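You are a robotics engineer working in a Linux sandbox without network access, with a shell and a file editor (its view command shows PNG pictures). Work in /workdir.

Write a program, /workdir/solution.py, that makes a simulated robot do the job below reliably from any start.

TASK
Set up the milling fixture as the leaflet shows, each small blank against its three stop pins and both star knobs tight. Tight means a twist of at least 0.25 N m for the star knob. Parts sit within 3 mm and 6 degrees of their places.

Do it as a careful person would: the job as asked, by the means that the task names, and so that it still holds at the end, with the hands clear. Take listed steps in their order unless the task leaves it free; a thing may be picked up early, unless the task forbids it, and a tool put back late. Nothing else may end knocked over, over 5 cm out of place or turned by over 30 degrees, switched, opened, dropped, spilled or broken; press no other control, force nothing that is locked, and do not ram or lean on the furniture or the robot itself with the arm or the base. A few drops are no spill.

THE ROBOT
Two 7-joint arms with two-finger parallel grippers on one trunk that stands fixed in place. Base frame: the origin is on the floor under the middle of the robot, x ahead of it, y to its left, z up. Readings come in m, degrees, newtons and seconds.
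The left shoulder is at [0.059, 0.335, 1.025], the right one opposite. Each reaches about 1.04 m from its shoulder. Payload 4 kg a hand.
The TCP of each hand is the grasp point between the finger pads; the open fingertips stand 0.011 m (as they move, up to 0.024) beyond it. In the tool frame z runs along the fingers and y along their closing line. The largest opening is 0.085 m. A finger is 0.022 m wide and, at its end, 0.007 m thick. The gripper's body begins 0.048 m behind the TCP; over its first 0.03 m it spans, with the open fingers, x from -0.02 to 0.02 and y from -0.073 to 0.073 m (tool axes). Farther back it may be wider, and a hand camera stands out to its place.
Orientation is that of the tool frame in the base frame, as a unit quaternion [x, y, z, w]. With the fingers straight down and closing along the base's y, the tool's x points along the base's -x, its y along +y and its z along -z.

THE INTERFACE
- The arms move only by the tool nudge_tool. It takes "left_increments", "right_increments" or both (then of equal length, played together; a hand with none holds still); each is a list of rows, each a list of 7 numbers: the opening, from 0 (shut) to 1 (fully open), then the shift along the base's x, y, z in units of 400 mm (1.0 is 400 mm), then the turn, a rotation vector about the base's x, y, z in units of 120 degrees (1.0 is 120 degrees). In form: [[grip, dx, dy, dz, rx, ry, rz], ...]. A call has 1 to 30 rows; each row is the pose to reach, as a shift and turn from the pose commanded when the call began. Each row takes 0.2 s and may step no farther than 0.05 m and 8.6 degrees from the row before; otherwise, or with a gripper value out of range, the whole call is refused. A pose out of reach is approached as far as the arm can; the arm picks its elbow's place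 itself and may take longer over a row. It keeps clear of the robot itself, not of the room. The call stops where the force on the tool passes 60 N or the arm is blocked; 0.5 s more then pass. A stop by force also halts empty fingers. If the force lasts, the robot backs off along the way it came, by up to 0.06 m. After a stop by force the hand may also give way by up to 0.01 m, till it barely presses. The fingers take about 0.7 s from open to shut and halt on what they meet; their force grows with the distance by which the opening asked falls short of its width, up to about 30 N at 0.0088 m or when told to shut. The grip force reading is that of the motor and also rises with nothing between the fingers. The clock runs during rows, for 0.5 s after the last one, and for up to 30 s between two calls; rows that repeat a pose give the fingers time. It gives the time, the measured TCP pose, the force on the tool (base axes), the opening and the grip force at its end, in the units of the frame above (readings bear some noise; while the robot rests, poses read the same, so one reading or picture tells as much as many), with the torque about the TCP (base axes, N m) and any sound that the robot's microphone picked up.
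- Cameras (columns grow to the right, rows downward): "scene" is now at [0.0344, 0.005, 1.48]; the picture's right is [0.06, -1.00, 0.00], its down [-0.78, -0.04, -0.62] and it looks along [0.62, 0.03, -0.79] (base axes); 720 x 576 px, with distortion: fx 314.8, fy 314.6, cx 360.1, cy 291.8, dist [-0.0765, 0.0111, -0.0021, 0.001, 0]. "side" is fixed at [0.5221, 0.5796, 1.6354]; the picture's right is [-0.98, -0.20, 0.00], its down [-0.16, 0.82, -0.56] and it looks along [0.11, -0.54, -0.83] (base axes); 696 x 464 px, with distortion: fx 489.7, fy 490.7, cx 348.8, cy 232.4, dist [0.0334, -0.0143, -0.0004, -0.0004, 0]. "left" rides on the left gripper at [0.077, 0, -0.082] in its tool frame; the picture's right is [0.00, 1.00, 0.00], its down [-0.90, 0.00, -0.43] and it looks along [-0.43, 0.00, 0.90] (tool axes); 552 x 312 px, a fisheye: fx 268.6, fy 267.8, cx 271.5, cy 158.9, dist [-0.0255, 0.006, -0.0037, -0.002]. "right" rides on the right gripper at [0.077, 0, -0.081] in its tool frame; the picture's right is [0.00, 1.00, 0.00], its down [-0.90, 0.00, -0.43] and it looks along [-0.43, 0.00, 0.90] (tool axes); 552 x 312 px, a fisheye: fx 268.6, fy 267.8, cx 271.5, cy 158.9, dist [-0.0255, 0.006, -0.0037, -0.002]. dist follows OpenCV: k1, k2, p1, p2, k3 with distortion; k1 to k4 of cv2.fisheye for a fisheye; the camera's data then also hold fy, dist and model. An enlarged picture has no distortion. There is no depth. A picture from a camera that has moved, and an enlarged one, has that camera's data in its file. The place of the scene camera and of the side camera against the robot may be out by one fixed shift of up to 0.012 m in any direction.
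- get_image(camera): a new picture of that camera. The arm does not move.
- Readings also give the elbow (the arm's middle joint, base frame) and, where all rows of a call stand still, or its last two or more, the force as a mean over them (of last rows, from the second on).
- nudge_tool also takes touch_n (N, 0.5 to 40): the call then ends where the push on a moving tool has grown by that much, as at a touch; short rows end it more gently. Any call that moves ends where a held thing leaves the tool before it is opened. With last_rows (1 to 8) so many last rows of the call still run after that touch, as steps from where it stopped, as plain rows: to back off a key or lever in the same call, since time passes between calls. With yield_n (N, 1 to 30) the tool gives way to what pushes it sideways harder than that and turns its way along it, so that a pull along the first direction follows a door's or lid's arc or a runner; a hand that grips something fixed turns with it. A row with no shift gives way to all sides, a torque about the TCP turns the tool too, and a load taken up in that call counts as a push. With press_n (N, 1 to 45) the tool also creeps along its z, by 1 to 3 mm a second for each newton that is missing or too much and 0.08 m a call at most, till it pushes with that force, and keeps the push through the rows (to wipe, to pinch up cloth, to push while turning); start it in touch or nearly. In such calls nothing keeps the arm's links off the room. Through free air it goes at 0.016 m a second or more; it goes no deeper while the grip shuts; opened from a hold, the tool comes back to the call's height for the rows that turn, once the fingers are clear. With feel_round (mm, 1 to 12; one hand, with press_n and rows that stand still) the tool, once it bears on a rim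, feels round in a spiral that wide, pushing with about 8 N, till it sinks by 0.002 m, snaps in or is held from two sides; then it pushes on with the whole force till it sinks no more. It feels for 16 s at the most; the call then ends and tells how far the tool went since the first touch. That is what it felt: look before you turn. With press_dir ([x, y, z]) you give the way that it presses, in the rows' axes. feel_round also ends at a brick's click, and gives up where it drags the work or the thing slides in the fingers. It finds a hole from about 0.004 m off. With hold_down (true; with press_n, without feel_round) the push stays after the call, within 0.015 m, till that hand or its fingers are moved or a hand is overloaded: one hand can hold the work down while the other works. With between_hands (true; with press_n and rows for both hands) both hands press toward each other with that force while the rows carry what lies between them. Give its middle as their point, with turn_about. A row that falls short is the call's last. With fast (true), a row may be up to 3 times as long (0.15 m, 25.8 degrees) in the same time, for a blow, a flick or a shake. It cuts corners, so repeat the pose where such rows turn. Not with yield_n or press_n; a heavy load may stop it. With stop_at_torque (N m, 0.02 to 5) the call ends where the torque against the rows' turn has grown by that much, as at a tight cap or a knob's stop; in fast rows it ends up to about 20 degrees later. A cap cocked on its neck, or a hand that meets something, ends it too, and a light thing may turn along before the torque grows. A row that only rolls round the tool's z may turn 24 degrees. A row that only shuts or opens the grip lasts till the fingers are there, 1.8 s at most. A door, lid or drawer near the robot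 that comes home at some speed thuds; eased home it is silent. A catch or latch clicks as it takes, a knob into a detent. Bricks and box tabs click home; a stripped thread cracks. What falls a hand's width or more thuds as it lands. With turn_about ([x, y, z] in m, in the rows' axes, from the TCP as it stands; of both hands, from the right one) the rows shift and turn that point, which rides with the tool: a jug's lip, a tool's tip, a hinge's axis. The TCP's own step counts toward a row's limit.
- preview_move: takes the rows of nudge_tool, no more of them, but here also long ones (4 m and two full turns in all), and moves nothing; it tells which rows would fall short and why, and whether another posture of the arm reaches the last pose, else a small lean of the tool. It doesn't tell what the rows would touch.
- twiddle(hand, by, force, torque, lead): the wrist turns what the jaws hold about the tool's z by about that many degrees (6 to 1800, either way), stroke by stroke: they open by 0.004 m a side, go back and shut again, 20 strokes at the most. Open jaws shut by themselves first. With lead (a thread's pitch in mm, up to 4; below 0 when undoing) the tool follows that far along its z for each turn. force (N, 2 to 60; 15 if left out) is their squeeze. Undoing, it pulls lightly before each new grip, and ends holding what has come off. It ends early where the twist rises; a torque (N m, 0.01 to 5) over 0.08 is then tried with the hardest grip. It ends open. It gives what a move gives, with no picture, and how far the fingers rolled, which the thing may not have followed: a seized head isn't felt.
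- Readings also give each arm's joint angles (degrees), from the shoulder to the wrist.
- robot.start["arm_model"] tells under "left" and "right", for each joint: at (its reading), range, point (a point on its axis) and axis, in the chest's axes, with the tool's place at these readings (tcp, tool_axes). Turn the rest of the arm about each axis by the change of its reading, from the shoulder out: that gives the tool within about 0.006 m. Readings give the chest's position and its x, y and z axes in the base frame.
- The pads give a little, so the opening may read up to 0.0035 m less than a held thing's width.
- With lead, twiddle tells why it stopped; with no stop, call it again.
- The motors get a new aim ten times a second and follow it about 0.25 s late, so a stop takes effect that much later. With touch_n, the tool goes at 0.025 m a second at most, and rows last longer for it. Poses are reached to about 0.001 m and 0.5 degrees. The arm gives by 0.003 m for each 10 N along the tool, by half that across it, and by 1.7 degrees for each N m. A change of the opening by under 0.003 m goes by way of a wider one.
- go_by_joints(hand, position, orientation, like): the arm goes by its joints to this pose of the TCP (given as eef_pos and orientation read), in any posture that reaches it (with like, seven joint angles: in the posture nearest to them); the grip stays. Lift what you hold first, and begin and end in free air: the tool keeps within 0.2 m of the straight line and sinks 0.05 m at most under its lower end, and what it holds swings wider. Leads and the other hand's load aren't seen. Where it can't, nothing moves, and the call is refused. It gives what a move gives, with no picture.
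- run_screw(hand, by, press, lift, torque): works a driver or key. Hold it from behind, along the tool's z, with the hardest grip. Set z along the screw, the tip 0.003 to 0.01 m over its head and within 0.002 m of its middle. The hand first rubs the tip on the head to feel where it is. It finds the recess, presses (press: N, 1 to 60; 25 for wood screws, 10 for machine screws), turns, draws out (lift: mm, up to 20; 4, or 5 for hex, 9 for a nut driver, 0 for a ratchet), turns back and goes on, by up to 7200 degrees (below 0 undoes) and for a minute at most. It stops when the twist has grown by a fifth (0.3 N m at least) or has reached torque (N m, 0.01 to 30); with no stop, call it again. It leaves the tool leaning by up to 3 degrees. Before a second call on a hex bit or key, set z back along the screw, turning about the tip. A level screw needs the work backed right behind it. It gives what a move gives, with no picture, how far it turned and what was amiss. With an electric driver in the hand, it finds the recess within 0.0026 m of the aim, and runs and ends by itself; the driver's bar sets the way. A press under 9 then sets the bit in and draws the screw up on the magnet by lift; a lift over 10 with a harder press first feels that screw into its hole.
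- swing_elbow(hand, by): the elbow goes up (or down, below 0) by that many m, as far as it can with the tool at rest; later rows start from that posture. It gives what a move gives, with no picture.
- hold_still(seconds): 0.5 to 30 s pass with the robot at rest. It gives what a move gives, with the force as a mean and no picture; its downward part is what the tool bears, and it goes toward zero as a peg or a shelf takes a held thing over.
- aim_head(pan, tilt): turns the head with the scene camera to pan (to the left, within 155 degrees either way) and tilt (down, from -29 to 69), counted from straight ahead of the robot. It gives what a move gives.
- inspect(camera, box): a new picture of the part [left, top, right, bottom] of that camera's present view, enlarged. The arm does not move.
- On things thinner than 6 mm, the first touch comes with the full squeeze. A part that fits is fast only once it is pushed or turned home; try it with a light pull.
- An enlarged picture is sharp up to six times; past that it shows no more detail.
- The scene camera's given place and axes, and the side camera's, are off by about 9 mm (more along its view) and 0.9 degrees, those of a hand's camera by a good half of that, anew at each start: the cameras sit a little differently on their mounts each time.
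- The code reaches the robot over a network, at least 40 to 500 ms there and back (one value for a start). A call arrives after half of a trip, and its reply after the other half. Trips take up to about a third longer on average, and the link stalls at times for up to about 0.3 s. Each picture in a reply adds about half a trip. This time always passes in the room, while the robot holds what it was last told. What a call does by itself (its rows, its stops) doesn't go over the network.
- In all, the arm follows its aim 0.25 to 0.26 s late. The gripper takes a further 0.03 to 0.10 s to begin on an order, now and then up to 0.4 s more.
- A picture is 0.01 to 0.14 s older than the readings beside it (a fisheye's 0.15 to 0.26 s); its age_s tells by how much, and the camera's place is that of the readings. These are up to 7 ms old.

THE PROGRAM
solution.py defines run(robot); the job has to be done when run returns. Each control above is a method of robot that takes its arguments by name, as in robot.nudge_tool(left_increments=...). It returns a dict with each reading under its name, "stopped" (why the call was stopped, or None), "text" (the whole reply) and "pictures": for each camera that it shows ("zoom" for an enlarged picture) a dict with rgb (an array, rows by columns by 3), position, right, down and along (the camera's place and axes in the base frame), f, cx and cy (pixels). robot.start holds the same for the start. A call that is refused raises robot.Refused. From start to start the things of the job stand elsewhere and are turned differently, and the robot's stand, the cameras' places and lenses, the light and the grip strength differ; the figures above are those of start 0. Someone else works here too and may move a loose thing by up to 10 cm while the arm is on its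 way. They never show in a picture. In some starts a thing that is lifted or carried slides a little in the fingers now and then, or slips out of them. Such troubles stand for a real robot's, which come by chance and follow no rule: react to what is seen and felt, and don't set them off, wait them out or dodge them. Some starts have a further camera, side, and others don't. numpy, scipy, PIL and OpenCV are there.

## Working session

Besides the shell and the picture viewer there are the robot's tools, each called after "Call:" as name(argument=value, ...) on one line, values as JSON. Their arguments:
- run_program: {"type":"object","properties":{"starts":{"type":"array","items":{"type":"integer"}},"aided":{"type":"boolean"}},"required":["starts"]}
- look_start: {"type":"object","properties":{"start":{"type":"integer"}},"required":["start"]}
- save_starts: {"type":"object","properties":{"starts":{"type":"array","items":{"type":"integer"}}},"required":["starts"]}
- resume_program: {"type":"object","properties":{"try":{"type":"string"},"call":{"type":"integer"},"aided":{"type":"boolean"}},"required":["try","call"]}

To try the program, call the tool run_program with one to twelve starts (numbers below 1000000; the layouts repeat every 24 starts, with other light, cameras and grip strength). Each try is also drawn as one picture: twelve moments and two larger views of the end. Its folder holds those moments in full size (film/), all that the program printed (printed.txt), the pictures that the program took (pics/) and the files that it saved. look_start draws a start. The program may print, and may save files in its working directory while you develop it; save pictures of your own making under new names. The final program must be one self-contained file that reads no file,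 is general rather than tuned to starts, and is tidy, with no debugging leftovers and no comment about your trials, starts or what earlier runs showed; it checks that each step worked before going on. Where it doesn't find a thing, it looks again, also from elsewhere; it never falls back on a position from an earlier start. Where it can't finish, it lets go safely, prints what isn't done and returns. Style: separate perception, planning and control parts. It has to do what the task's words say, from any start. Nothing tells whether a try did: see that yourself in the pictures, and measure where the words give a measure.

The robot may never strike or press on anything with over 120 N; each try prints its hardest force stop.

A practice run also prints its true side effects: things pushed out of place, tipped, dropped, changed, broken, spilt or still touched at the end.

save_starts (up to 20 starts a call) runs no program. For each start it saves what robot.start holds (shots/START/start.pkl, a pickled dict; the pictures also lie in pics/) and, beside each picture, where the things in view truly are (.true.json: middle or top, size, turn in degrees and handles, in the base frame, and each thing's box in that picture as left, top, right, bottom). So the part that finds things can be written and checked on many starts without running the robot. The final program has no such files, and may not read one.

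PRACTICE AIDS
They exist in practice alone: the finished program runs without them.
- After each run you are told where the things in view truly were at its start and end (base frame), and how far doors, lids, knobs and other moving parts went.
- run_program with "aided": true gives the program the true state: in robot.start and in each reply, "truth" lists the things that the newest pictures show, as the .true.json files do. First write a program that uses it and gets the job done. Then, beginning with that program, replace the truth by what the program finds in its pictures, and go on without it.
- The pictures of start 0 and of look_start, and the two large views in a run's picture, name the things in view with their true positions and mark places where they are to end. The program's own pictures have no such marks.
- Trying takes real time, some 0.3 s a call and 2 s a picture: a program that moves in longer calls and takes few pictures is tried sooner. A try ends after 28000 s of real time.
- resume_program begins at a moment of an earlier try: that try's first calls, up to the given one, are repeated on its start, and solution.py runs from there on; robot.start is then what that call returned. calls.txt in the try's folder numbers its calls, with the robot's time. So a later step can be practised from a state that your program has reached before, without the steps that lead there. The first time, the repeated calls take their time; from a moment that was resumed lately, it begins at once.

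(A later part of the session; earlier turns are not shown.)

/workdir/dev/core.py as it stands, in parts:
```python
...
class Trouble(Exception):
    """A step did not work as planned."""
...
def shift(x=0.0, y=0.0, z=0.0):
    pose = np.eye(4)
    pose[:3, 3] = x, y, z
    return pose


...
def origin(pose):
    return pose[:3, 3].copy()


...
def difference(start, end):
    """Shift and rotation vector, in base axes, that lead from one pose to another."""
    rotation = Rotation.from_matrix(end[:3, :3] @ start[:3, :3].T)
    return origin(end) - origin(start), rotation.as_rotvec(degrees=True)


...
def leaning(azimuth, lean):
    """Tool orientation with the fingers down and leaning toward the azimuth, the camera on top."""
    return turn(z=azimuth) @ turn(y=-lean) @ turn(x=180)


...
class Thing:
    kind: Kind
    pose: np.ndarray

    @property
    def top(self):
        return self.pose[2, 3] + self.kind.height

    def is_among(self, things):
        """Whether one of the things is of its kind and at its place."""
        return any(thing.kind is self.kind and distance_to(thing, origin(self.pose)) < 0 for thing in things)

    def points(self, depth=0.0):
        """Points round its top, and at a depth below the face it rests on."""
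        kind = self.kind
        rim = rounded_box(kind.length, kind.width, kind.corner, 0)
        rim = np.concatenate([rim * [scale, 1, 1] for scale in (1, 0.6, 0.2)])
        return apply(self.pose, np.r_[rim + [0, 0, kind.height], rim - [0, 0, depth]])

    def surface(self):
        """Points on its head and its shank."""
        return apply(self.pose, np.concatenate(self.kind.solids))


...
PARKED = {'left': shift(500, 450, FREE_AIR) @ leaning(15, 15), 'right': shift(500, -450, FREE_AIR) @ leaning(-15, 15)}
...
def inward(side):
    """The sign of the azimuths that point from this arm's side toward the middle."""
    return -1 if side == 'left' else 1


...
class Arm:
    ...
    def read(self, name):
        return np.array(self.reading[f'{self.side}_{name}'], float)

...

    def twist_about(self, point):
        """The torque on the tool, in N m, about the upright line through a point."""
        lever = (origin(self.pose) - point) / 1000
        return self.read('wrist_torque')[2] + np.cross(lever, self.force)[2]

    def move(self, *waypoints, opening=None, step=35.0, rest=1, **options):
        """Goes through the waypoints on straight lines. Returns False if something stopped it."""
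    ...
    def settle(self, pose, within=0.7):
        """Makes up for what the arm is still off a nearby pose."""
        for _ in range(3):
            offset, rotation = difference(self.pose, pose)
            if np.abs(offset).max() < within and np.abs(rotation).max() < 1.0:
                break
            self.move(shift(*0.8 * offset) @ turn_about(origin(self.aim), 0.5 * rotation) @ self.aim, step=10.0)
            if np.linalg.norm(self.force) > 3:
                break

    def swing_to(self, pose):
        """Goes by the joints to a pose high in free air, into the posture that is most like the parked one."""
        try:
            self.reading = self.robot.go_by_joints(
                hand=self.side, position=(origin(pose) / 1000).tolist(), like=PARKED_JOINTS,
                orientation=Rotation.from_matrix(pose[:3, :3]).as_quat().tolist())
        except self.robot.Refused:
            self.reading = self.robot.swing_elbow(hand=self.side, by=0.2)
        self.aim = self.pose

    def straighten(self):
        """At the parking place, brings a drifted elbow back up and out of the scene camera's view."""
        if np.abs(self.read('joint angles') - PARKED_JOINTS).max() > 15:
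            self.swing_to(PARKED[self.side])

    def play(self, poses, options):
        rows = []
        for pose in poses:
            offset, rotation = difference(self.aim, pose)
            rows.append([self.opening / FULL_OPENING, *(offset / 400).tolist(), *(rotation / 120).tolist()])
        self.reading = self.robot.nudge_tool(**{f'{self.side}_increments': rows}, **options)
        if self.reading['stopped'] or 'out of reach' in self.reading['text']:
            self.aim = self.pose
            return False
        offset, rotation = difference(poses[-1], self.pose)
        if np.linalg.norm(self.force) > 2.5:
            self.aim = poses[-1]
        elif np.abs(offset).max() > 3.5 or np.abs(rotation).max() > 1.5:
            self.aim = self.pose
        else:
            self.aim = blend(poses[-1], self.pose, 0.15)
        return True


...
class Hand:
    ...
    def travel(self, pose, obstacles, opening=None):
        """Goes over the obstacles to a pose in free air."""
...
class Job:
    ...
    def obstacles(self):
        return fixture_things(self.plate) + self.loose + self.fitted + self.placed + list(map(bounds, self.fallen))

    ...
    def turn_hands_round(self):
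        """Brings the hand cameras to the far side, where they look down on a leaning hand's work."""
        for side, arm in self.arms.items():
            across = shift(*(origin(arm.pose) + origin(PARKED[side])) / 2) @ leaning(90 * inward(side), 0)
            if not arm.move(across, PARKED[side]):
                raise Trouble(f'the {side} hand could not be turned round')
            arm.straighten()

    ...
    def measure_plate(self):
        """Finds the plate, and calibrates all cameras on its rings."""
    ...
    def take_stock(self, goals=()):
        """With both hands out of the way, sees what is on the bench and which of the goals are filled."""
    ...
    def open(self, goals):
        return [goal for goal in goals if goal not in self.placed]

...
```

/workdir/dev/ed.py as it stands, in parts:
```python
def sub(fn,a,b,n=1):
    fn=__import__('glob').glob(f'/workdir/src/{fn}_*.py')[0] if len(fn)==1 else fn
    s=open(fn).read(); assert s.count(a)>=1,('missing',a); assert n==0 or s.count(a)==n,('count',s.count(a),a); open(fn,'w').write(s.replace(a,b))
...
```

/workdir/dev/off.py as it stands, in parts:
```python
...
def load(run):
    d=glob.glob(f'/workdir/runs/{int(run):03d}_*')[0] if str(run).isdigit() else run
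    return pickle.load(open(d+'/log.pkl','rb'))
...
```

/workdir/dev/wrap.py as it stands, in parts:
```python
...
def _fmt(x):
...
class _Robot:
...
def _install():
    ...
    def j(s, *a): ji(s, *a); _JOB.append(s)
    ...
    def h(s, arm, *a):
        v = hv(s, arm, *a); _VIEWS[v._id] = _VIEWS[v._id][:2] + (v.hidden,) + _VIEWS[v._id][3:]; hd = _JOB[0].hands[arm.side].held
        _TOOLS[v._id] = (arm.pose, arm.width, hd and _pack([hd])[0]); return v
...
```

```bash
cd /workdir; cat src/e_job.py; head -3 runs/025_start52/trace.txt; sed -n 26,55p src/c_planning.py
```

```text
# ======================================================================================================
# The job
# ======================================================================================================

SEARCH_AREA = (450, -350), (1000, 400), 765     # corners and rough height of where a fixture can be worked on
SNUG = 0.7                      # the pins have play, so a blank is pushed this far past its first touch


class Job:
    def __init__(self, robot):
        self.arms = {side: Arm(robot, side) for side in SHOULDERS}
        self.cameras = Cameras(robot)
        self.hands = {}
        self.plate = None
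        self.views = []             # the scene camera's latest pictures of the bench
        self.loose = []             # what stands round the fixture
        self.fallen = []            # a part that lies where it fell
        self.fitted = []            # parts that felt right in their places, but have not been seen there yet
        self.placed = []            # parts that have been seen in their places
        self.emptied = []           # parts that a hand has gone for, at the places where they stood

    def obstacles(self):
        return fixture_things(self.plate) + self.loose + self.fitted + self.placed + list(map(bounds, self.fallen))

    def stock(self, kind):
        return [thing for thing in self.loose if thing.kind is kind]

    def park(self, side):
        arm = self.arms[side]
        if np.linalg.norm(difference(arm.pose, PARKED[side])[0]) > 20:
            self.hands[side].travel(PARKED[side], self.obstacles())
            arm.straighten()

    def use(self, side):
        """The hand on this side, with the other one out of its way."""
        self.park('left' if side == 'right' else 'right')
        return self.hands[side]

    # ---- Getting ready ---------------------------------------------------------------------------------

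    def turn_hands_round(self):
        """Brings the hand cameras to the far side, where they look down on a leaning hand's work."""
        for side, arm in self.arms.items():
            across = shift(*(origin(arm.pose) + origin(PARKED[side])) / 2) @ leaning(90 * inward(side), 0)
            if not arm.move(across, PARKED[side]):
                raise Trouble(f'the {side} hand could not be turned round')
            arm.straighten()

    def sight_plate(self):
        """The plate's rough pose and a sighting of its rings by the scene camera."""
        for pan, down in ((0, 50), (15, 45), (-15, 55), (0, 40)):
            plate = find_plate(self.cameras.scene(*SEARCH_AREA), *SEARCH_AREA)
            sighting = plate is not None and sight_rings('scene', self.cameras.scene(*plate_area(plate)), plate)
            if sighting:
                return plate, sighting
            self.cameras.turn_head(pan, down)
        raise Trouble('the fixture plate was not found')

    def measure_plate(self):
        """Finds the plate, and calibrates all cameras on its rings."""
        plate, from_afar = self.sight_plate()
        sightings = []
        for side, arm in self.arms.items():
            for higher in (0, 25, 50):
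                new = []
                for pose in calibration_poses(side, plate):
                    arm.move(raised(pose, higher), rest=3)
                    new.append(sight_rings(side, self.cameras.hand(arm, origin(plate), 115), plate))
                new = list(filter(None, new))
                result = calibrate_hands(sightings + new, plate) if len(new) >= 4 else None
                if result:
                    break
            arm.move(PARKED[side])
            arm.straighten()
            if not result:
                raise Trouble(f'the {side} camera could not measure the plate')
            sightings += new
            plate, mounts = result
            self.cameras.mounts.update(mounts)
        self.plate = plate
        self.hands = {side: Hand(arm, self.cameras, plate) for side, arm in self.arms.items()}
        self.cameras.mounts['scene'] = calibrate_fixed_camera(from_afar, plate)

    # ---- Looking ---------------------------------------------------------------------------------------

    def take_stock(self, goals=()):
        """With both hands out of the way, sees what is on the bench and which of the goals are filled."""
        for side in self.arms:
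            self.park(side)
        low, high = work_area(self.plate)
        middle, bench = self.plate[1, 3], self.plate[2, 3] - PLATE_THICKNESS
        self.views = [self.cameras.scene(low, (high[0], middle + 70), bench),
                      self.cameras.scene((low[0], middle - 70), high, bench)]
        self.fallen = []
        self.loose = [thing for thing in Survey(self.views, self.plate).things if not thing.is_among(self.emptied)]
        if goals:
            view = self.cameras.scene(*plate_area(raised(self.plate, goals[0].pose[2, 3] - self.plate[2, 3])))
            for goal in goals:
                self.note(goal, find_at(view, goal))

    def note(self, goal, part):
        """Records the part that was seen at a goal, as placed or as still to be put right."""
        if part:
            offset, rotation = difference(goal.pose, part.pose)
            true = np.linalg.norm(offset) < 3.5 and (goal.kind.period != 180 or abs(rotation[2]) < 4)
            if true and (goal in self.fitted or goal.kind in (CLAMP, WASHER)):
                self.placed.append(goal)
            elif not goal.kind.shank:
                self.loose.append(part)
        self.fitted = without(goal, self.fitted)

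    def view_from(self, side, pose, target, radius):
        """A hand camera's picture from this tool pose, or from as near to it as the arm gets."""
        hand = self.use(side)
        with contextlib.suppress(Trouble):
            hand.travel(pose, self.obstacles(), OPEN_TO_LOOK)
        return self.cameras.hand(hand.arm, target, radius)

    def close_views(self, point, radius):
        """Pictures of a point from several sides by a hand's camera; none if no hand reaches."""
        side, poses = plan_close_look(point, self.obstacles()) or (None, [])
        return (self.view_from(side, pose, point, radius) for pose in poses)

    def overviews(self):
        """Pictures of the whole bench from above, by the hands' cameras."""
        return (self.view_from(side, pose, target, 230)
                for side in self.arms for pose, target in overview_poses(side, self.plate))

    def search_goals(self, goals):
        """Looks from near by for parts at their goals."""
        for goal in goals:
            if not goal.is_among(self.loose):
                parts = (find_at(view, goal) for view in self.close_views(origin(goal.pose), 70))
                self.note(goal, next(filter(None, parts), None))

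    def search_bench(self):
        """Looks from above for things that the scene camera has missed."""
        self.emptied = []
        self.loose += [thing for thing in Survey(list(self.overviews()), self.plate).things
                       if not thing.is_among(self.loose)]

    def search_fallen(self, kind):
        """Looks for a part that lies in any way, first from afar and then from above."""
        best, least = None, 0.5
        for view in itertools.chain(self.views, self.overviews()):
            for spot in spot_fallen(view, kind, self.plate, self.obstacles())[:2]:
                part, misfit = locate_fallen(list(self.close_views(spot, 60 + kind.height / 2)), kind, spot,
                                             self.obstacles())
                if misfit < 0.33:
                    return part
                if misfit < least:
                    best, least = part, misfit
        return best

    def search_washer(self):
        """Looks for a washer that has fallen on its way from the tray to the studs."""
        low, high = self.plate[:2, 3] - [220, 140], self.plate[:2, 3] + [110, 140]
        view = self.cameras.scene(low, high, self.plate[2, 3])
        self.loose += filter(None, [find_flat(view, WASHER, low, high, self.obstacles())])

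    # ---- Working ---------------------------------------------------------------------------------------

    def open(self, goals):
        return [goal for goal in goals if goal not in self.placed]

    def do_step(self, goals):
        """One step of the leaflet: fits its parts, checks them by sight and makes good what went wrong."""
        for _ in range(14):
            try:
                self.advance(self.open(goals))
            except Trouble as trouble:
                print(f'Trying again, as {trouble}.')
                for hand in self.hands.values():
                    hand.put_back(self.obstacles())
            self.take_stock(self.open(goals))
            if not self.open(goals):
                return
        raise Trouble(f'a {goals[0].kind.name} could not be fitted')

    def advance(self, goals):
        """Fits parts at the goals, or else does what makes a part ready to be taken."""
        kind = goals[0].kind

        def lacking():
            return len(self.stock(kind)) < len(self.open(goals))

        if lacking() and kind is WASHER:
            self.search_washer()
        if lacking() and not kind.shank:
            self.search_goals(goals)
        if lacking() and kind.shank and len(self.stock(RACK)) < 2:
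            self.search_bench()
        if lacking() and kind in AS_FALLEN:
            part = self.search_fallen(AS_FALLEN[kind])
            if part and self.rescue(part, goals):
                return
        if lacking() and not kind.shank and not self.stock(kind):
            self.search_bench()
        for goal in self.open(goals):
            there = [part for part in self.stock(kind) if goal.is_among([part])]
            transfer = plan_transfer(there or self.stock(kind), goal, self.obstacles())
            if transfer:
                self.fit(transfer, goal)
        if self.open(goals) and not self.fitted:
            self.drag_clear(self.open(goals)[0])

    def fit(self, transfer, goal):
        """Takes a part, brings it to its goal and seats it."""
        method = {BLANK: self.seat_blank, KNOB: self.screw_on}.get(goal.kind, self.put_in)
        method(self.use(transfer.side), transfer, goal)
        self.fitted.append(goal)

    def take(self, hand, transfer):
        if transfer.part.kind is not BLANK:
            self.emptied.append(transfer.part)
        hand.grip(transfer, self.obstacles())
        self.loose.remove(transfer.part)

    def put_in(self, hand, transfer, goal):
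        """Puts a peg into its hole, or a clamp or a washer over its stud."""
        self.take(hand, transfer)
        hand.bring(transfer.target, self.obstacles())
        hand.insert(goal.pose[2, 3] + max(-0.3, 1 - lowest_pad_corner(transfer.grip, transfer.width)))
        hand.release()

    def seat_blank(self, hand, transfer, goal):
        """Lays a blank on its buttons and slides it against its pins, by sight."""
        toward = toward_pins(goal, self.plate)
        clear, near, snug = (shift(*amount * toward) @ transfer.target for amount in (-2.5, -0.8, SNUG))
        if goal.is_among([transfer.part]):
            # Gripped off its middle, the blank is drawn away from its pins and cannot lever them out.
            self.take(hand, replace(transfer, grip=shift(*-1.2 * toward @ transfer.part.pose[:3, :3]) @ transfer.grip))
        else:
            self.take(hand, transfer)
            hand.bring(clear, self.obstacles())
            hand.slide(raised(clear, hand.held_pose[2, 3] - clear[2, 3]), reach=7.0)
            if hand.lower(clear[2, 3] - 1.2, (4.0, 6.0)) > 10:
                raise Trouble('the small blank did not come down on its buttons')
            hand.taken_from = None
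        for pose in (near, snug, snug):
            hand.slide(pose)
        hand.release()
        if np.abs(press_on_pins(Thing(BLANK, hand.look(Thing(BLANK, snug), 3.0)), self.plate) - SNUG).max() > 0.7:
            raise Trouble('the small blank does not lie snug against its pins')

    def screw_on(self, hand, transfer, goal):
        """Sets a knob on its stud, unless it is there, and screws it tight."""
        self.take(hand, transfer)
        if not goal.is_among([transfer.part]):
            hand.bring(transfer.target, self.obstacles())
            if abs(hand.lower(goal.pose[2, 3]) - KNOB.entry) > 2.5:
                raise Trouble('the star knob does not bear squarely on its stud')
        hand.screw_down(goal.pose)
        hand.release()

    def drag_clear(self, goal):
        """Slides a part away from whatever keeps the fingers from gripping it."""
        transfer = not goal.kind.shank and plan_drag(self.stock(goal.kind), goal, self.obstacles())
        if not transfer:
            raise Trouble(f'no {goal.kind.name} lies where it can be taken')
        self.use(transfer.side).drag(transfer, self.obstacles())

    def rescue(self, part, goals):
        """Brings a fallen part a step nearer to standing as it should. False if no hand can get at it."""
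        obstacles = self.obstacles()
        holes = [hole for hole in holes_in(self.stock(RACK)) + [goal.pose for goal in goals]
                 if part.kind.entry and floor_under(origin(hole), obstacles) < hole[2, 3] + 2]
        if tilt(part.pose) > 1 or all(np.linalg.norm(origin(hole) - origin(part.pose)) > 3.5 for hole in holes):
            self.fallen = [part]
            transfer = plan_rescue(part, holes, self.plate, obstacles)
            if transfer is None:
                transfer = plan_sweep(part, obstacles)
                if transfer:
                    self.use(transfer.side).sweep(transfer, self.obstacles())
                return transfer is not None
            hand, part = self.use(transfer.side), Thing(part.kind, transfer.target)
            hand.grip(transfer, self.obstacles())
            hand.bring(part.pose, obstacles)
            if holes and tilt(part.pose) < 1:
                hand.insert(part.pose[2, 3], slack=2.5)
            else:
                hand.lower(part.pose[2, 3])
            hand.release()
        self.emptied = []
        self.fitted = [goal for goal in goals if tilt(part.pose) < 1 and goal.is_among([part])]
        return True

    def report(self, trouble):
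        missing = [(len(step) - sum(part.kind is step[0].kind for part in self.placed), step[0].kind.name)
                   for step in leaflet_steps(np.eye(4))]
        print(f'Stopped, as {trouble}. Not fitted:', ', '.join(f'{count} x {name}' for count, name in missing if count))


def run(robot):
    job = Job(robot)
    try:
        job.turn_hands_round()
        job.measure_plate()
        job.take_stock()
        for goals in leaflet_steps(job.plate):
            job.do_step(goals)
        print('The fixture is set up.')
    except Trouble as trouble:
        job.report(trouble)
>> turn_hands_round
1 t2.3 l  n25 g85 d[-17.8 100.7 -70.2]  <512.2 382.9 1046.7 h-122.1 t0.1> F [ 0.9 -0.2 -0.6] T [0.0, 0.01, 0.01] w85.0/0 q [33, 62, 117, 82, -62, 117, -175]  ['left hand out of reach, approached as far as the arm can: row 8 (row 8: joint 6, 7 at its end (1 is at the shoulder); short by 0.004 m and 7.0 degrees)']
      truth rest button [0.583, 0.341, 0.759] yaw -105.0 tilt 0 
    wrist = apply(tool, WRIST_ON_TOOL) - SHOULDERS[side]
    twist = abs(wrap(heading(tool) - np.degrees(np.arctan2(wrist[1], wrist[0]))))
    cramp = WRIST_REACH[0] - np.linalg.norm(wrist)
    stretch = max(np.linalg.norm(wrist), np.linalg.norm(wrist + [0, 0, 60])) - WRIST_REACH[1]
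    if cramp > 0 or stretch > 0 or twist > 115:
        return np.inf
    across = inward(side) * wrist[1] - 350
    return (twist / 70) ** 2 + max(0.0, 2 + cramp / 30, 1 + stretch / 25) + max(0.0, across / 100)


def pose_cost(side, tool, opening, obstacles):
    """The strain of a tool pose, plus a price for coming near to things."""
    cost = strain(side, tool)
    if np.isfinite(cost):
        room = clearance(apply(tool, gripper_points(opening)), obstacles, 9.0)
        cost += np.inf if room < LEAST_CLEARANCE else 0.1 * (9 - room) ** 2
    return cost


def halfway(start, end):
    """The tool pose between two others. It faces the front, as the wrist cannot turn through the back."""
    leans = [turn(z=-heading(pose)) @ shift(*-origin(pose)) @ pose for pose in (start, end)]
    return shift(*(origin(start) + origin(end)) / 2) @ turn(z=(heading(start) + heading(end)) / 2) @ blend(*leans, 0.5)


def plan_path(start, end, points, obstacles):
    """Waypoints up, across and down, as low as keeps these points of the tool's frame well clear."""
    offset, rotation = difference(start, end)
    shares = np.linspace(0, 1, int(np.linalg.norm(offset) / 24 + np.linalg.norm(rotation) / 20) + 2)
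    lowest = min(start[2, 3], end[2, 3])
```

```bash
cd /workdir; ls shots; python3 - <<'E'
import pickle,glob,numpy as np
for f in sorted(glob.glob('shots/*/start.pkl'),key=lambda s:int(s.split('/')[1])):
    s=pickle.load(open(f,'rb'))
    print(f.split('/')[1], *[(s[h+'_eef_pos'],s[h+'_orientation'],[int(v) for v in s[h+'_joint angles']]) for h in ('left','right')])
E
```

```text
0
1
10
11
2
3
4
5
6
7
8
9
0 ([0.479, 0.2565, 1.0313], [0.0, 1.0, 0.0, 0.0], [-8, 19, -24, 88, 8, 74, 162]) ([0.4402, -0.1335, 1.072], [0.0, 1.0, 0.001, 0.001], [0, 20, -39, 81, 13, 82, 140])
1 ([0.4674, 0.2769, 1.056], [0.0, 1.0, 0.0, 0.0], [-29, 21, -53, 86, 17, 80, 155]) ([0.4427, -0.124, 1.0565], [0.0, 1.0, 0.0, 0.0], [2, 21, -38, 82, 13, 80, 139])
2 ([0.4575, 0.2932, 1.1169], [0.0, 1.0, 0.0, 0.001], [-38, 22, -65, 78, 20, 91, 154]) ([0.5243, -0.1433, 1.0265], [0.0, 1.0, 0.0, 0.0], [1, 31, -36, 73, 18, 80, 143])
3 ([0.4549, 0.2975, 1.0522], [0.0, 1.0, 0.0, 0.001], [-43, 28, -74, 89, 27, 82, 147]) ([0.5057, -0.1991, 1.0419], [0.0, 1.0, 0.0, 0.0], [-15, 30, -53, 78, 24, 82, 142])
4 ([0.4077, 0.2124, 1.1167], [0.0, 1.0, 0.0, 0.0], [2, 8, -18, 85, 2, 87, 158]) ([0.4454, -0.1141, 1.0778], [0.0, 1.0, 0.0, 0.0], [9, 20, -29, 78, 10, 83, 141])
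5 ([0.4186, 0.19, 1.1133], [0.0, 1.0, 0.0, 0.0], [2, 11, -22, 82, 4, 87, 154]) ([0.4438, -0.1202, 1.111], [0.001, 1.0, 0.0, 0.001], [7, 19, -31, 73, 10, 89, 142])
6 ([0.4154, 0.197, 1.0761], [0.0, 1.0, 0.0, 0.0], [1, 11, -23, 89, 4, 80, 154]) ([0.4428, -0.1236, 1.053], [0.0, 1.0, 0.0, 0.0], [1, 21, -38, 83, 13, 79, 139])
7 ([0.4192, 0.1889, 1.1032], [0.0, 1.0, 0.0, 0.0], [2, 11, -23, 84, 4, 85, 154]) ([0.5121, -0.1816, 1.0205], [0.0, 1.0, 0.0, 0.0], [-9, 30, -45, 79, 21, 78, 143])
8 ([0.4589, 0.2913, 1.0385], [0.0, 1.0, 0.0, 0.001], [-41, 30, -74, 90, 29, 81, 145]) ([0.4481, -0.1037, 1.1053], [0.0, 1.0, 0.0, 0.0], [14, 20, -23, 72, 8, 88, 142])
9 ([0.4704, 0.2724, 1.0174], [0.0, 1.0, 0.0, 0.0], [-21, 21, -41, 91, 14, 72, 157]) ([0.4355, -0.1473, 1.0861], [0.0, 1.0, 0.0, 0.0], [-2, 18, -39, 81, 11, 84, 142])
10 ([0.4695, 0.2737, 1.0156], [0.0, 1.0, 0.0, 0.0], [-22, 21, -41, 92, 14, 72, 157]) ([0.4299, -0.1628, 1.0899], [0.0, 1.0, 0.0, 0.0], [-10, 18, -48, 82, 14, 85, 142])
11 ([0.4582, 0.2928, 1.0518], [-0.001, 1.0, 0.0, 0.001], [132, -45, 79, 92, 45, 96, 127]) ([0.4484, -0.1013, 1.1063], [0.0, 1.0, 0.0, 0.0], [14, 20, -24, 71, 8, 89, 142])
```

Call:
save_starts(starts=[49,52,73,76,97,100,121,124])

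```text
shots/49: start.pkl, pics/000_scene.true.json, pics/000_right.true.json, pics/000_left.true.json, pics/000_side.true.json
shots/52: start.pkl, pics/000_scene.true.json, pics/000_right.true.json, pics/000_left.true.json, pics/000_side.true.json
shots/73: start.pkl, pics/000_scene.true.json, pics/000_right.true.json, pics/000_left.true.json, pics/000_side.true.json
shots/76: start.pkl, pics/000_scene.true.json, pics/000_right.true.json, pics/000_left.true.json, pics/000_side.true.json
shots/97: start.pkl, pics/000_scene.true.json, pics/000_right.true.json, pics/000_left.true.json, pics/000_side.true.json
shots/100: start.pkl, pics/000_scene.true.json, pics/000_right.true.json, pics/000_left.true.json, pics/000_side.true.json
shots/121: start.pkl, pics/000_scene.true.json, pics/000_right.true.json, pics/000_left.true.json, pics/000_side.true.json
shots/124: start.pkl, pics/000_scene.true.json, pics/000_right.true.json, pics/000_left.true.json, pics/000_side.true.json
```

```bash
cd /workdir; python3 - <<'E'
import pickle,glob,numpy as np
for f in sorted(glob.glob('shots/*/start.pkl'),key=lambda s:int(s.split('/')[1]))[12:]:
    s=pickle.load(open(f,'rb'))
    print(f.split('/')[1], *[(s[h+'_eef_pos'],s[h+'_orientation'],[int(v) for v in s[h+'_joint angles']],s[h+'_elbow']) for h in ('left','right')])
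print([j['range'] for j in s['arm_model']['left']['joints']] if 'joints' in s['arm_model']['left'] else s['arm_model']['left'])
E
for r in runs/025_*; do echo $r; grep -v truth $r/trace.txt | sed -n 2,5p | cut -c1-220; done
```

```text
49 ([0.5199, 0.3506, 1.0225], [0.0, 1.0, 0.0, 0.001], [28, 26, 48, 84, -19, 77, -159], [0.2309, 0.246, 1.4007]) ([0.5136, -0.1775, 1.0263], [0.0, 1.0, 0.0, 0.0], [-8, 31, -45, 78, 22, 80, 143], [0.2704, -0.3673, 1.3854])
52 ([0.5178, 0.3493, 1.0702], [0.0, 1.0, 0.0, 0.0], [30, 25, 53, 78, -20, 86, -158], [0.2257, 0.2379, 1.3993]) ([0.4374, -0.1417, 1.0638], [0.0, 1.0, 0.0, 0.0], [-1, 20, -40, 83, 12, 80, 141], [0.2024, -0.3405, 1.4228])
73 ([0.4802, 0.2544, 1.0442], [0.0, 1.0, 0.0, 0.0], [-7, 18, -24, 86, 7, 76, 162], [0.1891, 0.3536, 1.4263]) ([0.4269, -0.171, 1.0728], [0.0, 1.0, 0.0, 0.0], [-10, 17, -45, 86, 12, 81, 144], [0.18, -0.3565, 1.4297])
76 ([0.4984, 0.2168, 1.0592], [0.0, 1.0, 0.0, 0.0], [-14, 26, -45, 78, 18, 83, 149], [0.2314, 0.3832, 1.4042]) ([0.4344, -0.1507, 1.0632], [0.0, 1.0, 0.0, 0.0], [-3, 18, -40, 85, 12, 80, 142], [0.1934, -0.3447, 1.4241])
97 ([0.4154, 0.1971, 1.0991], [0.0, 1.0, 0.0, 0.0], [-10, 12, -38, 85, 7, 84, 151], [0.1431, 0.3505, 1.4363]) ([0.4502, -0.0937, 1.0649], [0.0, 1.0, 0.0, 0.0], [15, 22, -23, 77, 8, 82, 141], [0.2067, -0.2958, 1.4167])
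100 ([0.4952, 0.224, 1.0231], [0.0, 1.0, 0.0, 0.0], [-7, 23, -31, 85, 12, 75, 155], [0.2236, 0.3603, 1.4119]) ([0.5014, -0.2094, 1.0139], [0.0, 1.0, 0.0, 0.0], [-17, 31, -54, 83, 25, 77, 142], [0.2628, -0.4043, 1.3845])
121 ([0.4606, 0.2881, 1.0192], [0.0, 1.0, 0.0, 0.0], [-41, 34, -78, 93, 34, 81, 139], [0.229, 0.493, 1.3738]) ([0.4256, -0.1746, 1.1139], [0.0, 1.0, 0.001, 0.001], [-8, 15, -41, 80, 10, 88, 146], [0.1647, -0.3547, 1.4302])
124 ([0.4699, 0.2732, 1.0708], [0.0, 1.0, 0.0, 0.0], [-32, 24, -61, 83, 21, 84, 151], [0.2014, 0.4271, 1.4115]) ([0.4431, -0.1225, 1.0558], [0.0, 1.0, 0.0, 0.0], [2, 21, -38, 82, 13, 80, 138], [0.2147, -0.3297, 1.4153])
{'at': [-32.61, 24.53, -61.33, 83.92, 21.5, 84.15, 151.32], 'range': [[-175.0, 175.0], [-126.0, 126.0], [-175.0, 175.0], [2.0, 145.0], [-175.0, 175.0], [-117.0, 117.0], [-175.0, 175.0]], 'point': [[0.06, 0.33, -0.1284], [0.0571, 0.3345, 0.0], [0.1272, 0.387, 0.1914], [0.1982, 0.4287, 0.3851], [0.3775, 0.3239, 0.3662], [0.4698, 0.2732, 0.3555], [0.4698, 0.2731, 0.188]], 'axis': [[0.0, 0.0, -1.0], [-0.5389, 0.8423, 0.0], [0.3497, 0.2237, 0.9098], [0.4138, 0.8344, -0.3642], [0.8729, -0.4772, -0.1017], [0.4798, 0.8774, 0.0003], [0.0004, 0.0002, -1.0]], 'slides': [False, False, False, False, False, False, False], 'tcp': [0.4699, 0.2731, 0.046], 'tool_axes': [[-1.0, -0.0001, -0.0004], [-0.0001, 1.0, 0.0002], [0.0004, 0.0002, -1.0]]}
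runs/025_start24
1 t5.7 l  n25 g85 d[ 23.2 189.2 -28.6]  <500.4 450.0 999.5 h15.2 t15.2> F [0.2 0.  0.9] T [0.01, -0.02, 0.05] w85.0/0 q [-13, 12, 2, 103, 0, 48, 1]  
2 t11.3 r  n25 g85 d[  72.3 -281.   -79.2]  <500.3 -449.6 1000.2 h-15.2 t15.0> F [-0.8 -0.1 -0.7] T [-0.01, -0.02, -0.01] w85.2/0 q [-18, 12, -3, 102, 0, 49, 0]  
>> measure_plate
5 t15.7 l  n15 g85 d[ 204.2 -345.7  -77.1]  <705.8 106.2 924.8 h0.1 t25.1> F [ 0.1 -0.1  0.1] T [0.01, -0.01, 0.04] w85.0/0 q [24, 41, 2, 74, 12, 42, -30]  
runs/025_start49
1 t2.3 l  n25 g85 d[-19.9  99.4 -22.5]  <512.2 384.6 1014.8 h-119.0 t0.3> F [ 0.3  0.2 -0.4] T [-0.02, 0.02, 0.02] w85.4/0 q [33, 67, 118, 87, -65, 117, -175]  ['left hand out of reach, approached as far as the arm can: 
!! turn_hands_round Trouble the left hand could not be turned round
>> report 
runs/025_start50
1 t5.6 l  n25 g85 d[  7.8 218.7 -52.5]  <500.5 450.1 1000.0 h15.3 t15.1> F [-0.1 -0.5 -0.3] T [0.0, -0.02, -0.01] w85.3/0 q [-31, 14, -20, 102, 7, 49, -6]  
2 t7.5 l go_by_joints n1 g0 d[0 0 0]  <500.3 450.0 999.9 h15.2 t14.9> F [ 0.8 -1.1  0.4] T [-0.01, -0.01, 0.0] w85.3/0 q [-16, 12, -1, 102, 0, 49, 0]  
3 t13.1 r  n25 g85 d[ -19.9 -292.3  -29.4]  <499.7 -450.6 1001.3 h-15.1 t14.9> F [0.7 0.  0.5] T [-0.01, 0.04, -0.01] w85.1/0 q [-9, 12, 7, 102, -2, 49, 2]  
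>> measure_plate
runs/025_start51
1 t5.7 l  n25 g85 d[ 40.3 159.9 -67.1]  <498.8 450.6 1000.4 h15.2 t15.2> F [0.4 0.1 0.3] T [0.0, 0.04, 0.03] w85.2/0 q [-29, 13, -16, 102, 5, 49, -4]  
2 t7.5 l go_by_joints n1 g0 d[0 0 0]  <499.9 450.0 1000.0 h15.1 t15.2> F [-0.3  0.5 -0.8] T [0.01, -0.02, -0.02] w85.2/0 q [-16, 12, -1, 103, 0, 49, 0]  
3 t13.2 r  n25 g85 d[  48.3 -363.8  -32.1]  <500.2 -450.1 1000.3 h-15.0 t14.8> F [-0.5 -0.3  0.6] T [0.01, 0.01, 0.01] w85.2/0 q [-4, 12, 14, 103, -4, 49, 4]  
>> measure_plate
runs/025_start52
1 t2.3 l  n25 g85 d[-17.8 100.7 -70.2]  <512.2 382.9 1046.7 h-122.1 t0.1> F [ 0.9 -0.2 -0.6] T [0.0, 0.01, 0.01] w85.0/0 q [33, 62, 117, 82, -62, 117, -175]  ['left hand out of reach, approached as far as the arm can: ro
!! turn_hands_round Trouble the left hand could not be turned round
>> report 
runs/025_start53
1 t5.7 l  n25 g85 d[ 32.2 173.1 -70.5]  <500.4 449.5 1000.2 h14.7 t15.0> F [-0.5  0.3 -0.1] T [0.02, -0.01, 0.0] w85.3/0 q [127, -15, 137, 104, 14, 50, -10]  
2 t13.1 l go_by_joints n1 g0 d[0 0 0]  <499.8 450.4 1000.1 h15.1 t14.9> F [ 0.5 -0.2 -0.3] T [-0.03, 0.0, -0.01] w85.3/0 q [-14, 12, 1, 102, 0, 49, 0]  
3 t19.0 r  n25 g85 d[   0.7 -234.8  -36.9]  <499.8 -451.0 1001.0 h-15.1 t15.0> F [0.3 0.1 0. ] T [-0.01, -0.02, 0.01] w85.3/0 q [-27, 13, -14, 102, 4, 49, -3]  
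>> measure_plate
runs/025_start54
1 t5.6 l  n25 g85 d[ 40.9 159.6 -21.7]  <500.9 450.4 1000.5 h15.0 t14.8> F [-0.4 -0.8  0.2] T [-0.02, 0.04, 0.0] w84.9/0 q [121, -17, 128, 103, 18, 51, -14]  
2 t12.4 l go_by_joints n1 g0 d[0 0 0]  <500.3 449.9 999.8 h15.2 t15.0> F [-0.7  0.5 -0.4] T [0.04, -0.01, 0.01] w84.9/0 q [-15, 12, 0, 103, 0, 49, 0]  
3 t18.0 r  n25 g85 d[  57.5 -324.1  -44. ]  <500.1 -450.4 999.9 h-14.9 t14.8> F [ 0.3 -0.7 -0.2] T [-0.04, 0.01, 0.02] w85.1/0 q [-10, 12, 6, 102, -2, 49, 2]  
>> measure_plate
runs/025_start55
1 t5.6 l  n25 g85 d[-26.1 137.4 -24.6]  <500.2 449.9 1000.6 h15.1 t14.9> F [-0.4  0.5  0.5] T [0.01, -0.02, 0.04] w85.2/0 q [-21, 13, -7, 102, 2, 49, -1]  
2 t11.2 r  n25 g85 d[  50.3 -353.9  -61.9]  <499.1 -449.1 1000.4 h-15.1 t15.0> F [ 0.  -0.3  0.2] T [0.01, 0.04, 0.01] w85.3/0 q [0, 12, 18, 103, -6, 49, 6]  
3 t12.8 r go_by_joints n1 g0 d[0 0 0]  <499.8 -450.1 1000.0 h-15.1 t15.0> F [0.1 0.5 0.6] T [-0.03, -0.04, -0.01] w85.3/0 q [-14, 12, 1, 103, 0, 49, 1]  
>> measure_plate
runs/025_start56
1 t5.6 l  n25 g85 d[ 106.1  212.8 -119.4]  <499.5 450.0 999.9 h15.1 t15.1> F [ 0.1 -0.2  1. ] T [0.05, -0.01, 0.0] w85.3/0 q [-9, 12, 7, 103, -2, 49, 2]  
2 t11.2 r  n25 g85 d[ -27.3 -318.7  -18.6]  <499.9 -450.5 1000.2 h-15.0 t15.0> F [0.1 0.1 0.5] T [-0.02, 0.03, 0.0] w85.2/0 q [-8, 12, 8, 103, -3, 49, 3]  
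>> measure_plate
5 t15.5 l  n15 g85 d[ 192.6 -341.2  -84.2]  <692.5 109.4 914.0 h0.0 t25.1> F [ 0.3 -0.3  0.1] T [0.0, -0.02, 0.03] w85.3/0 q [26, 40, 6, 78, 9, 38, -29]  
runs/025_start57
1 t5.6 l  n25 g85 d[ 18.7 197.8 -63.7]  <499.6 449.4 999.6 h15.0 t15.2> F [ 0.5 -0.4 -0.8] T [0.03, 0.02, -0.03] w85.7/0 q [-3, 12, 14, 103, -5, 49, 5]  
2 t11.2 r  n25 g85 d[ -16.5 -281.3  -26.6]  <500.6 -450.0 1000.7 h-15.3 t15.0> F [-0.5  1.1  1.3] T [0.06, 0.01, 0.01] w85.1/0 q [-16, 12, 0, 102, 0, 49, 0]  
>> measure_plate
5 t15.7 l  n16 g85 d[ 203.6 -364.8  -91.5]  <704.0 85.1 909.3 h0.1 t25.0> F [ 0.5 -0.3  0. ] T [0.0, -0.01, 0.0] w85.7/0 q [32, 43, 12, 73, 2, 40, -26]  
runs/025_start58
1 t5.7 l  n25 g85 d[ 42.2 157.4 -74.6]  <499.5 450.4 1000.1 h15.0 t15.2> F [-0.7  0.8  0. ] T [-0.03, 0.02, -0.01] w85.0/0 q [-28, 13, -15, 102, 4, 49, -4]  
2 t7.5 l go_by_joints n1 g0 d[0 0 0]  <500.0 449.8 1000.3 h14.9 t14.7> F [ 0.2 -0.6 -0.7] T [0.0, -0.02, 0.01] w85.0/0 q [-16, 12, -1, 102, 0, 49, 0]  
3 t13.2 r  n25 g85 d[  70.3 -286.1  -63.1]  <498.8 -449.7 1000.0 h-15.0 t15.0> F [ 0.9 -0.4  0. ] T [0.03, 0.01, 0.03] w85.2/0 q [-15, 12, 0, 103, 0, 49, 0]  
>> measure_plate
runs/025_start59
1 t5.6 l  n25 g85 d[ 34.2 169.3 -51.2]  <499.4 449.0 999.7 h14.9 t14.9> F [0.6 0.  0. ] T [-0.02, -0.05, 0.02] w85.3/0 q [126, -15, 135, 104, 15, 50, -11]  
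2 t12.7 l go_by_joints n1 g0 d[0 0 0]  <500.5 449.7 999.7 h15.0 t14.9> F [ 0.9 -0.7 -0.2] T [0.03, 0.0, 0.06] w85.3/0 q [-14, 12, 0, 102, 0, 49, 0]  
3 t18.3 r  n25 g85 d[ -23.  -304.2  -14.5]  <500.6 -450.0 1000.2 h-15.0 t14.9> F [ 0.2  0.5 -1.8] T [0.0, 0.01, 0.0] w85.1/0 q [-12, 12, 4, 102, -1, 49, 2]  
>> measure_plate
```

```bash
cd /workdir/dev; cat ed.py; cat build.sh; python3 - <<'E'
from ed import *
sub('e','''            across = shift(*(origin(arm.pose) + origin(PARKED[side])) / 2) @ leaning(90 * inward(side), 0)
            if not arm.move(across, PARKED[side]):
                raise Trouble(f'the {side} hand could not be turned round')
            arm.straighten()
''','''            for _ in range(3):
                unwound = leaning(np.copysign(90, inward(side) * arm.read('joint angles')[-1]), 0)
                arm.move(shift(*(origin(arm.pose) + origin(PARKED[side])) / 2) @ unwound, PARKED[side])
                arm.straighten()
                if arm.is_parked:
                    break
            else:
                raise Trouble(f'the {side} hand could not be turned round')
''')
sub('e','''        arm = self.arms[side]
        if np.linalg.norm(difference(arm.pose, PARKED[side])[0]) > 20:
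            self.hands[side].travel(PARKED[side], self.obstacles())
            arm.straighten()
''','''        if not self.arms[side].is_parked:
            self.hands[side].travel(PARKED[side], self.obstacles())
            self.arms[side].straighten()
''')
sub('d','''    def twist_about(self, point):''','''    @property
    def is_parked(self):
        return np.linalg.norm(difference(self.pose, PARKED[self.side]), axis=1).max() < 20

    def twist_about(self, point):''')
sub('d','''        except self.robot.Refused:
            self.reading = self.robot.swing_elbow(hand=self.side, by=0.2)
''','''        except self.robot.Refused:
            with contextlib.suppress(self.robot.Refused):
                self.reading = self.robot.swing_elbow(hand=self.side, by=0.2)
''')
sub('d','''        self.reading = self.robot.nudge_tool(**{f'{self.side}_increments': rows}, **options)
''','''        try:
            self.reading = self.robot.nudge_tool(**{f'{self.side}_increments': rows}, **options)
        except self.robot.Refused as refusal:
            raise Trouble(f'a move of the {self.side} hand was refused') from refusal
''')
E
sed -i "s/hd = _JOB\[0\].hands\[arm.side\].held/hd = _JOB[0].hands[arm.side].held if _JOB[0].hands else None/" wrap.py
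cat > /tmp/x.py <<'E'
def _main(robot):
    job = Job(robot)
    job.turn_hands_round(); job.measure_plate(); job.take_stock()
    print('plate', _fmt(job.plate), sorted((t.kind.name[:12], sum(u.kind is t.kind for u in job.loose)) for t in {t.kind: t for t in job.loose}.values()))
E
./build.sh /tmp/x.py
```

```text
def sub(fn,a,b,n=1):
    fn=__import__('glob').glob(f'/workdir/src/{fn}_*.py')[0] if len(fn)==1 else fn
    s=open(fn).read(); assert s.count(a)>=1,('missing',a); assert n==0 or s.count(a)==n,('count',s.count(a),a); open(fn,'w').write(s.replace(a,b))
def between(fn,a,b,new):
    fn=__import__('glob').glob(f'/workdir/src/{fn}_*.py')[0] if len(fn)==1 else fn
    s=open(fn).read(); i=s.index(a); j=s.index(b,i+1) if b else len(s); open(fn,'w').write(s[:i]+new+s[j:])
#!/bin/sh
# build.sh [final | extra.py]
cd /workdir
cat src/a_model.py src/b_perception.py src/c_planning.py src/d_control.py src/e_job.py > dev/core.py
if [ "$1" = final ]; then cp dev/core.py solution.py; else cat dev/core.py dev/wrap.py $1 > solution.py; fi
python3 -m py_compile solution.py && wc -l dev/core.py
1842 dev/core.py
```

Call:
run_program(starts=[49,24], aided=true)

```text
start 49: the program ran to its end; ended at 60 s after 33 calls; force stops 0; side effects: none; picture: runs/027_start49/film.png
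truly, at the start (base frame, m): rest button middle [0.583, 0.357, 0.759], turned -94.0 degrees; rest button middle [0.579, 0.311, 0.759], turned -94.0 degrees; rest button middle [0.576, 0.265, 0.759], turned -94.0 degrees; rest button middle [0.629, 0.353, 0.759], turned -94.0 degrees; rest button middle [0.625, 0.308, 0.759], turned -94.0 degrees; rest button middle [0.622, 0.262, 0.759], turned -94.0 degrees; stop pin middle [0.562, -0.176, 0.767], turned -80.0 degrees; stop pin middle [0.57, -0.221, 0.767], turned -80.0 degrees; stop pin middle [0.578, -0.267, 0.767], turned -80.0 degrees; stop pin middle [0.607, -0.168, 0.767], turned -80.0 degrees; stop pin middle [0.615, -0.213, 0.767], turned -80.0 degrees; stop pin middle [0.624, -0.259, 0.767], turned -80.0 degrees; small blank middle [0.726, 0.21, 0.75], turned -88.0 degrees; bridge clamp middle [0.753, 0.302, 0.747], turned 25.0 degrees; thick washer middle [0.568, 0.083, 0.754], turned -102.0 degrees; small blank middle [0.73, -0.174, 0.75], turned -96.0 degrees
truly, at the end (base frame, m): rest button middle [0.583, 0.357, 0.759], turned -94.0 degrees; rest button middle [0.579, 0.311, 0.759], turned -94.0 degrees; rest button middle [0.576, 0.265, 0.759], turned -94.0 degrees; rest button middle [0.629, 0.353, 0.759], turned -94.0 degrees; rest button middle [0.625, 0.308, 0.759], turned -94.0 degrees; rest button middle [0.622, 0.262, 0.759], turned -94.0 degrees; stop pin middle [0.562, -0.176, 0.767], turned -80.0 degrees; stop pin middle [0.57, -0.221, 0.767], turned -80.0 degrees; stop pin middle [0.578, -0.267, 0.767], turned -80.0 degrees; stop pin middle [0.607, -0.168, 0.767], turned -80.0 degrees; stop pin middle [0.615, -0.213, 0.767], turned -80.0 degrees; stop pin middle [0.624, -0.259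, 0.767], turned -80.0 degrees; small blank middle [0.726, 0.21, 0.75], turned -88.0 degrees; bridge clamp middle [0.753, 0.302, 0.747], turned 25.0 degrees; thick washer middle [0.568, 0.083, 0.754], turned -102.0 degrees; small blank middle [0.73, -0.174, 0.75], turned -96.0 degrees
plate <724.7 40.6 765.3 h0.1 t0.0> [('backdrop', 1), ('backdrop', 1), ('backdrop', 1), ('backdrop', 1), ('backdrop', 1), ('backdrop', 1), ('backdrop', 1), ('backdrop', 1), ('backdrop', 1), ('backdrop', 1), ('backdrop', 1), ('backdrop', 1), ('backdrop', 1), ('bridge clamp', 2), ('rack', 2), ('rest button', 6), ('rib of the w', 2), ('small blank', 2), ('star knob', 2), ('stop pin', 6), ('thick washer', 2), ('washer tray', 1)]
real 50s cpu 8s

start 24: the program ran to its end; ended at 63 s after 34 calls; force stops 0; side effects: none; picture: runs/027_start24/film.png
truly, at the start (base frame, m): rest button middle [0.57, 0.342, 0.759], turned -76.0 degrees; rest button middle [0.581, 0.297, 0.759], turned -76.0 degrees; rest button middle [0.592, 0.253, 0.759], turned -76.0 degrees; rest button middle [0.614, 0.353, 0.759], turned -76.0 degrees; rest button middle [0.625, 0.308, 0.759], turned -76.0 degrees; rest button middle [0.636, 0.264, 0.759], turned -76.0 degrees; stop pin middle [0.548, -0.147, 0.767], turned -81.0 degrees; stop pin middle [0.555, -0.193, 0.767], turned -81.0 degrees; stop pin middle [0.563, -0.238, 0.767], turned -81.0 degrees; stop pin middle [0.594, -0.14, 0.767], turned -81.0 degrees; stop pin middle [0.601, -0.185, 0.767], turned -81.0 degrees; stop pin middle [0.608, -0.231, 0.767], turned -81.0 degrees; small blank middle [0.802, 0.229, 0.75], turned -87.0 degrees; bridge clamp middle [0.843, 0.314, 0.747], turned 28.0 degrees; thick washer middle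 [0.569, 0.07, 0.754], turned -105.0 degrees; small blank middle [0.742, -0.128, 0.75], turned -92.0 degrees
truly, at the end (base frame, m): rest button middle [0.57, 0.342, 0.759], turned -76.0 degrees; rest button middle [0.581, 0.297, 0.759], turned -76.0 degrees; rest button middle [0.592, 0.253, 0.759], turned -76.0 degrees; rest button middle [0.614, 0.353, 0.759], turned -76.0 degrees; rest button middle [0.625, 0.308, 0.759], turned -76.0 degrees; rest button middle [0.636, 0.264, 0.759], turned -76.0 degrees; stop pin middle [0.548, -0.147, 0.767], turned -81.0 degrees; stop pin middle [0.555, -0.193, 0.767], turned -81.0 degrees; stop pin middle [0.563, -0.238, 0.767], turned -81.0 degrees; stop pin middle [0.594, -0.14, 0.767], turned -81.0 degrees; stop pin middle [0.601, -0.185, 0.767], turned -81.0 degrees; stop pin middle [0.608, -0.231, 0.767], turned -81.0 degrees; small blank middle [0.802, 0.229, 0.75], turned -87.0 degrees; bridge clamp middle [0.843, 0.314, 0.747], turned 28.0 degrees; thick washer middle [0.569, 0.07, 0.754], turned -105.0 degrees; small blank middle [0.742, -0.128, 0.75], turned -92.0 degrees
plate <725.5 40.4 765.2 h0.1 t0.0> [('backdrop', 1), ('backdrop', 1), ('backdrop', 1), ('backdrop', 1), ('backdrop', 1), ('backdrop', 1), ('backdrop', 1), ('backdrop', 1), ('backdrop', 1), ('backdrop', 1), ('backdrop', 1), ('backdrop', 1), ('backdrop', 1), ('bridge clamp', 2), ('rack', 2), ('rest button', 6), ('rib of the w', 2), ('small blank', 2), ('star knob', 2), ('stop pin', 6), ('thick washer', 2), ('washer tray', 1)]
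real 52s cpu 8s
```

```bash
cd /workdir/dev; ./build.sh
```

```text
1842 dev/core.py
```

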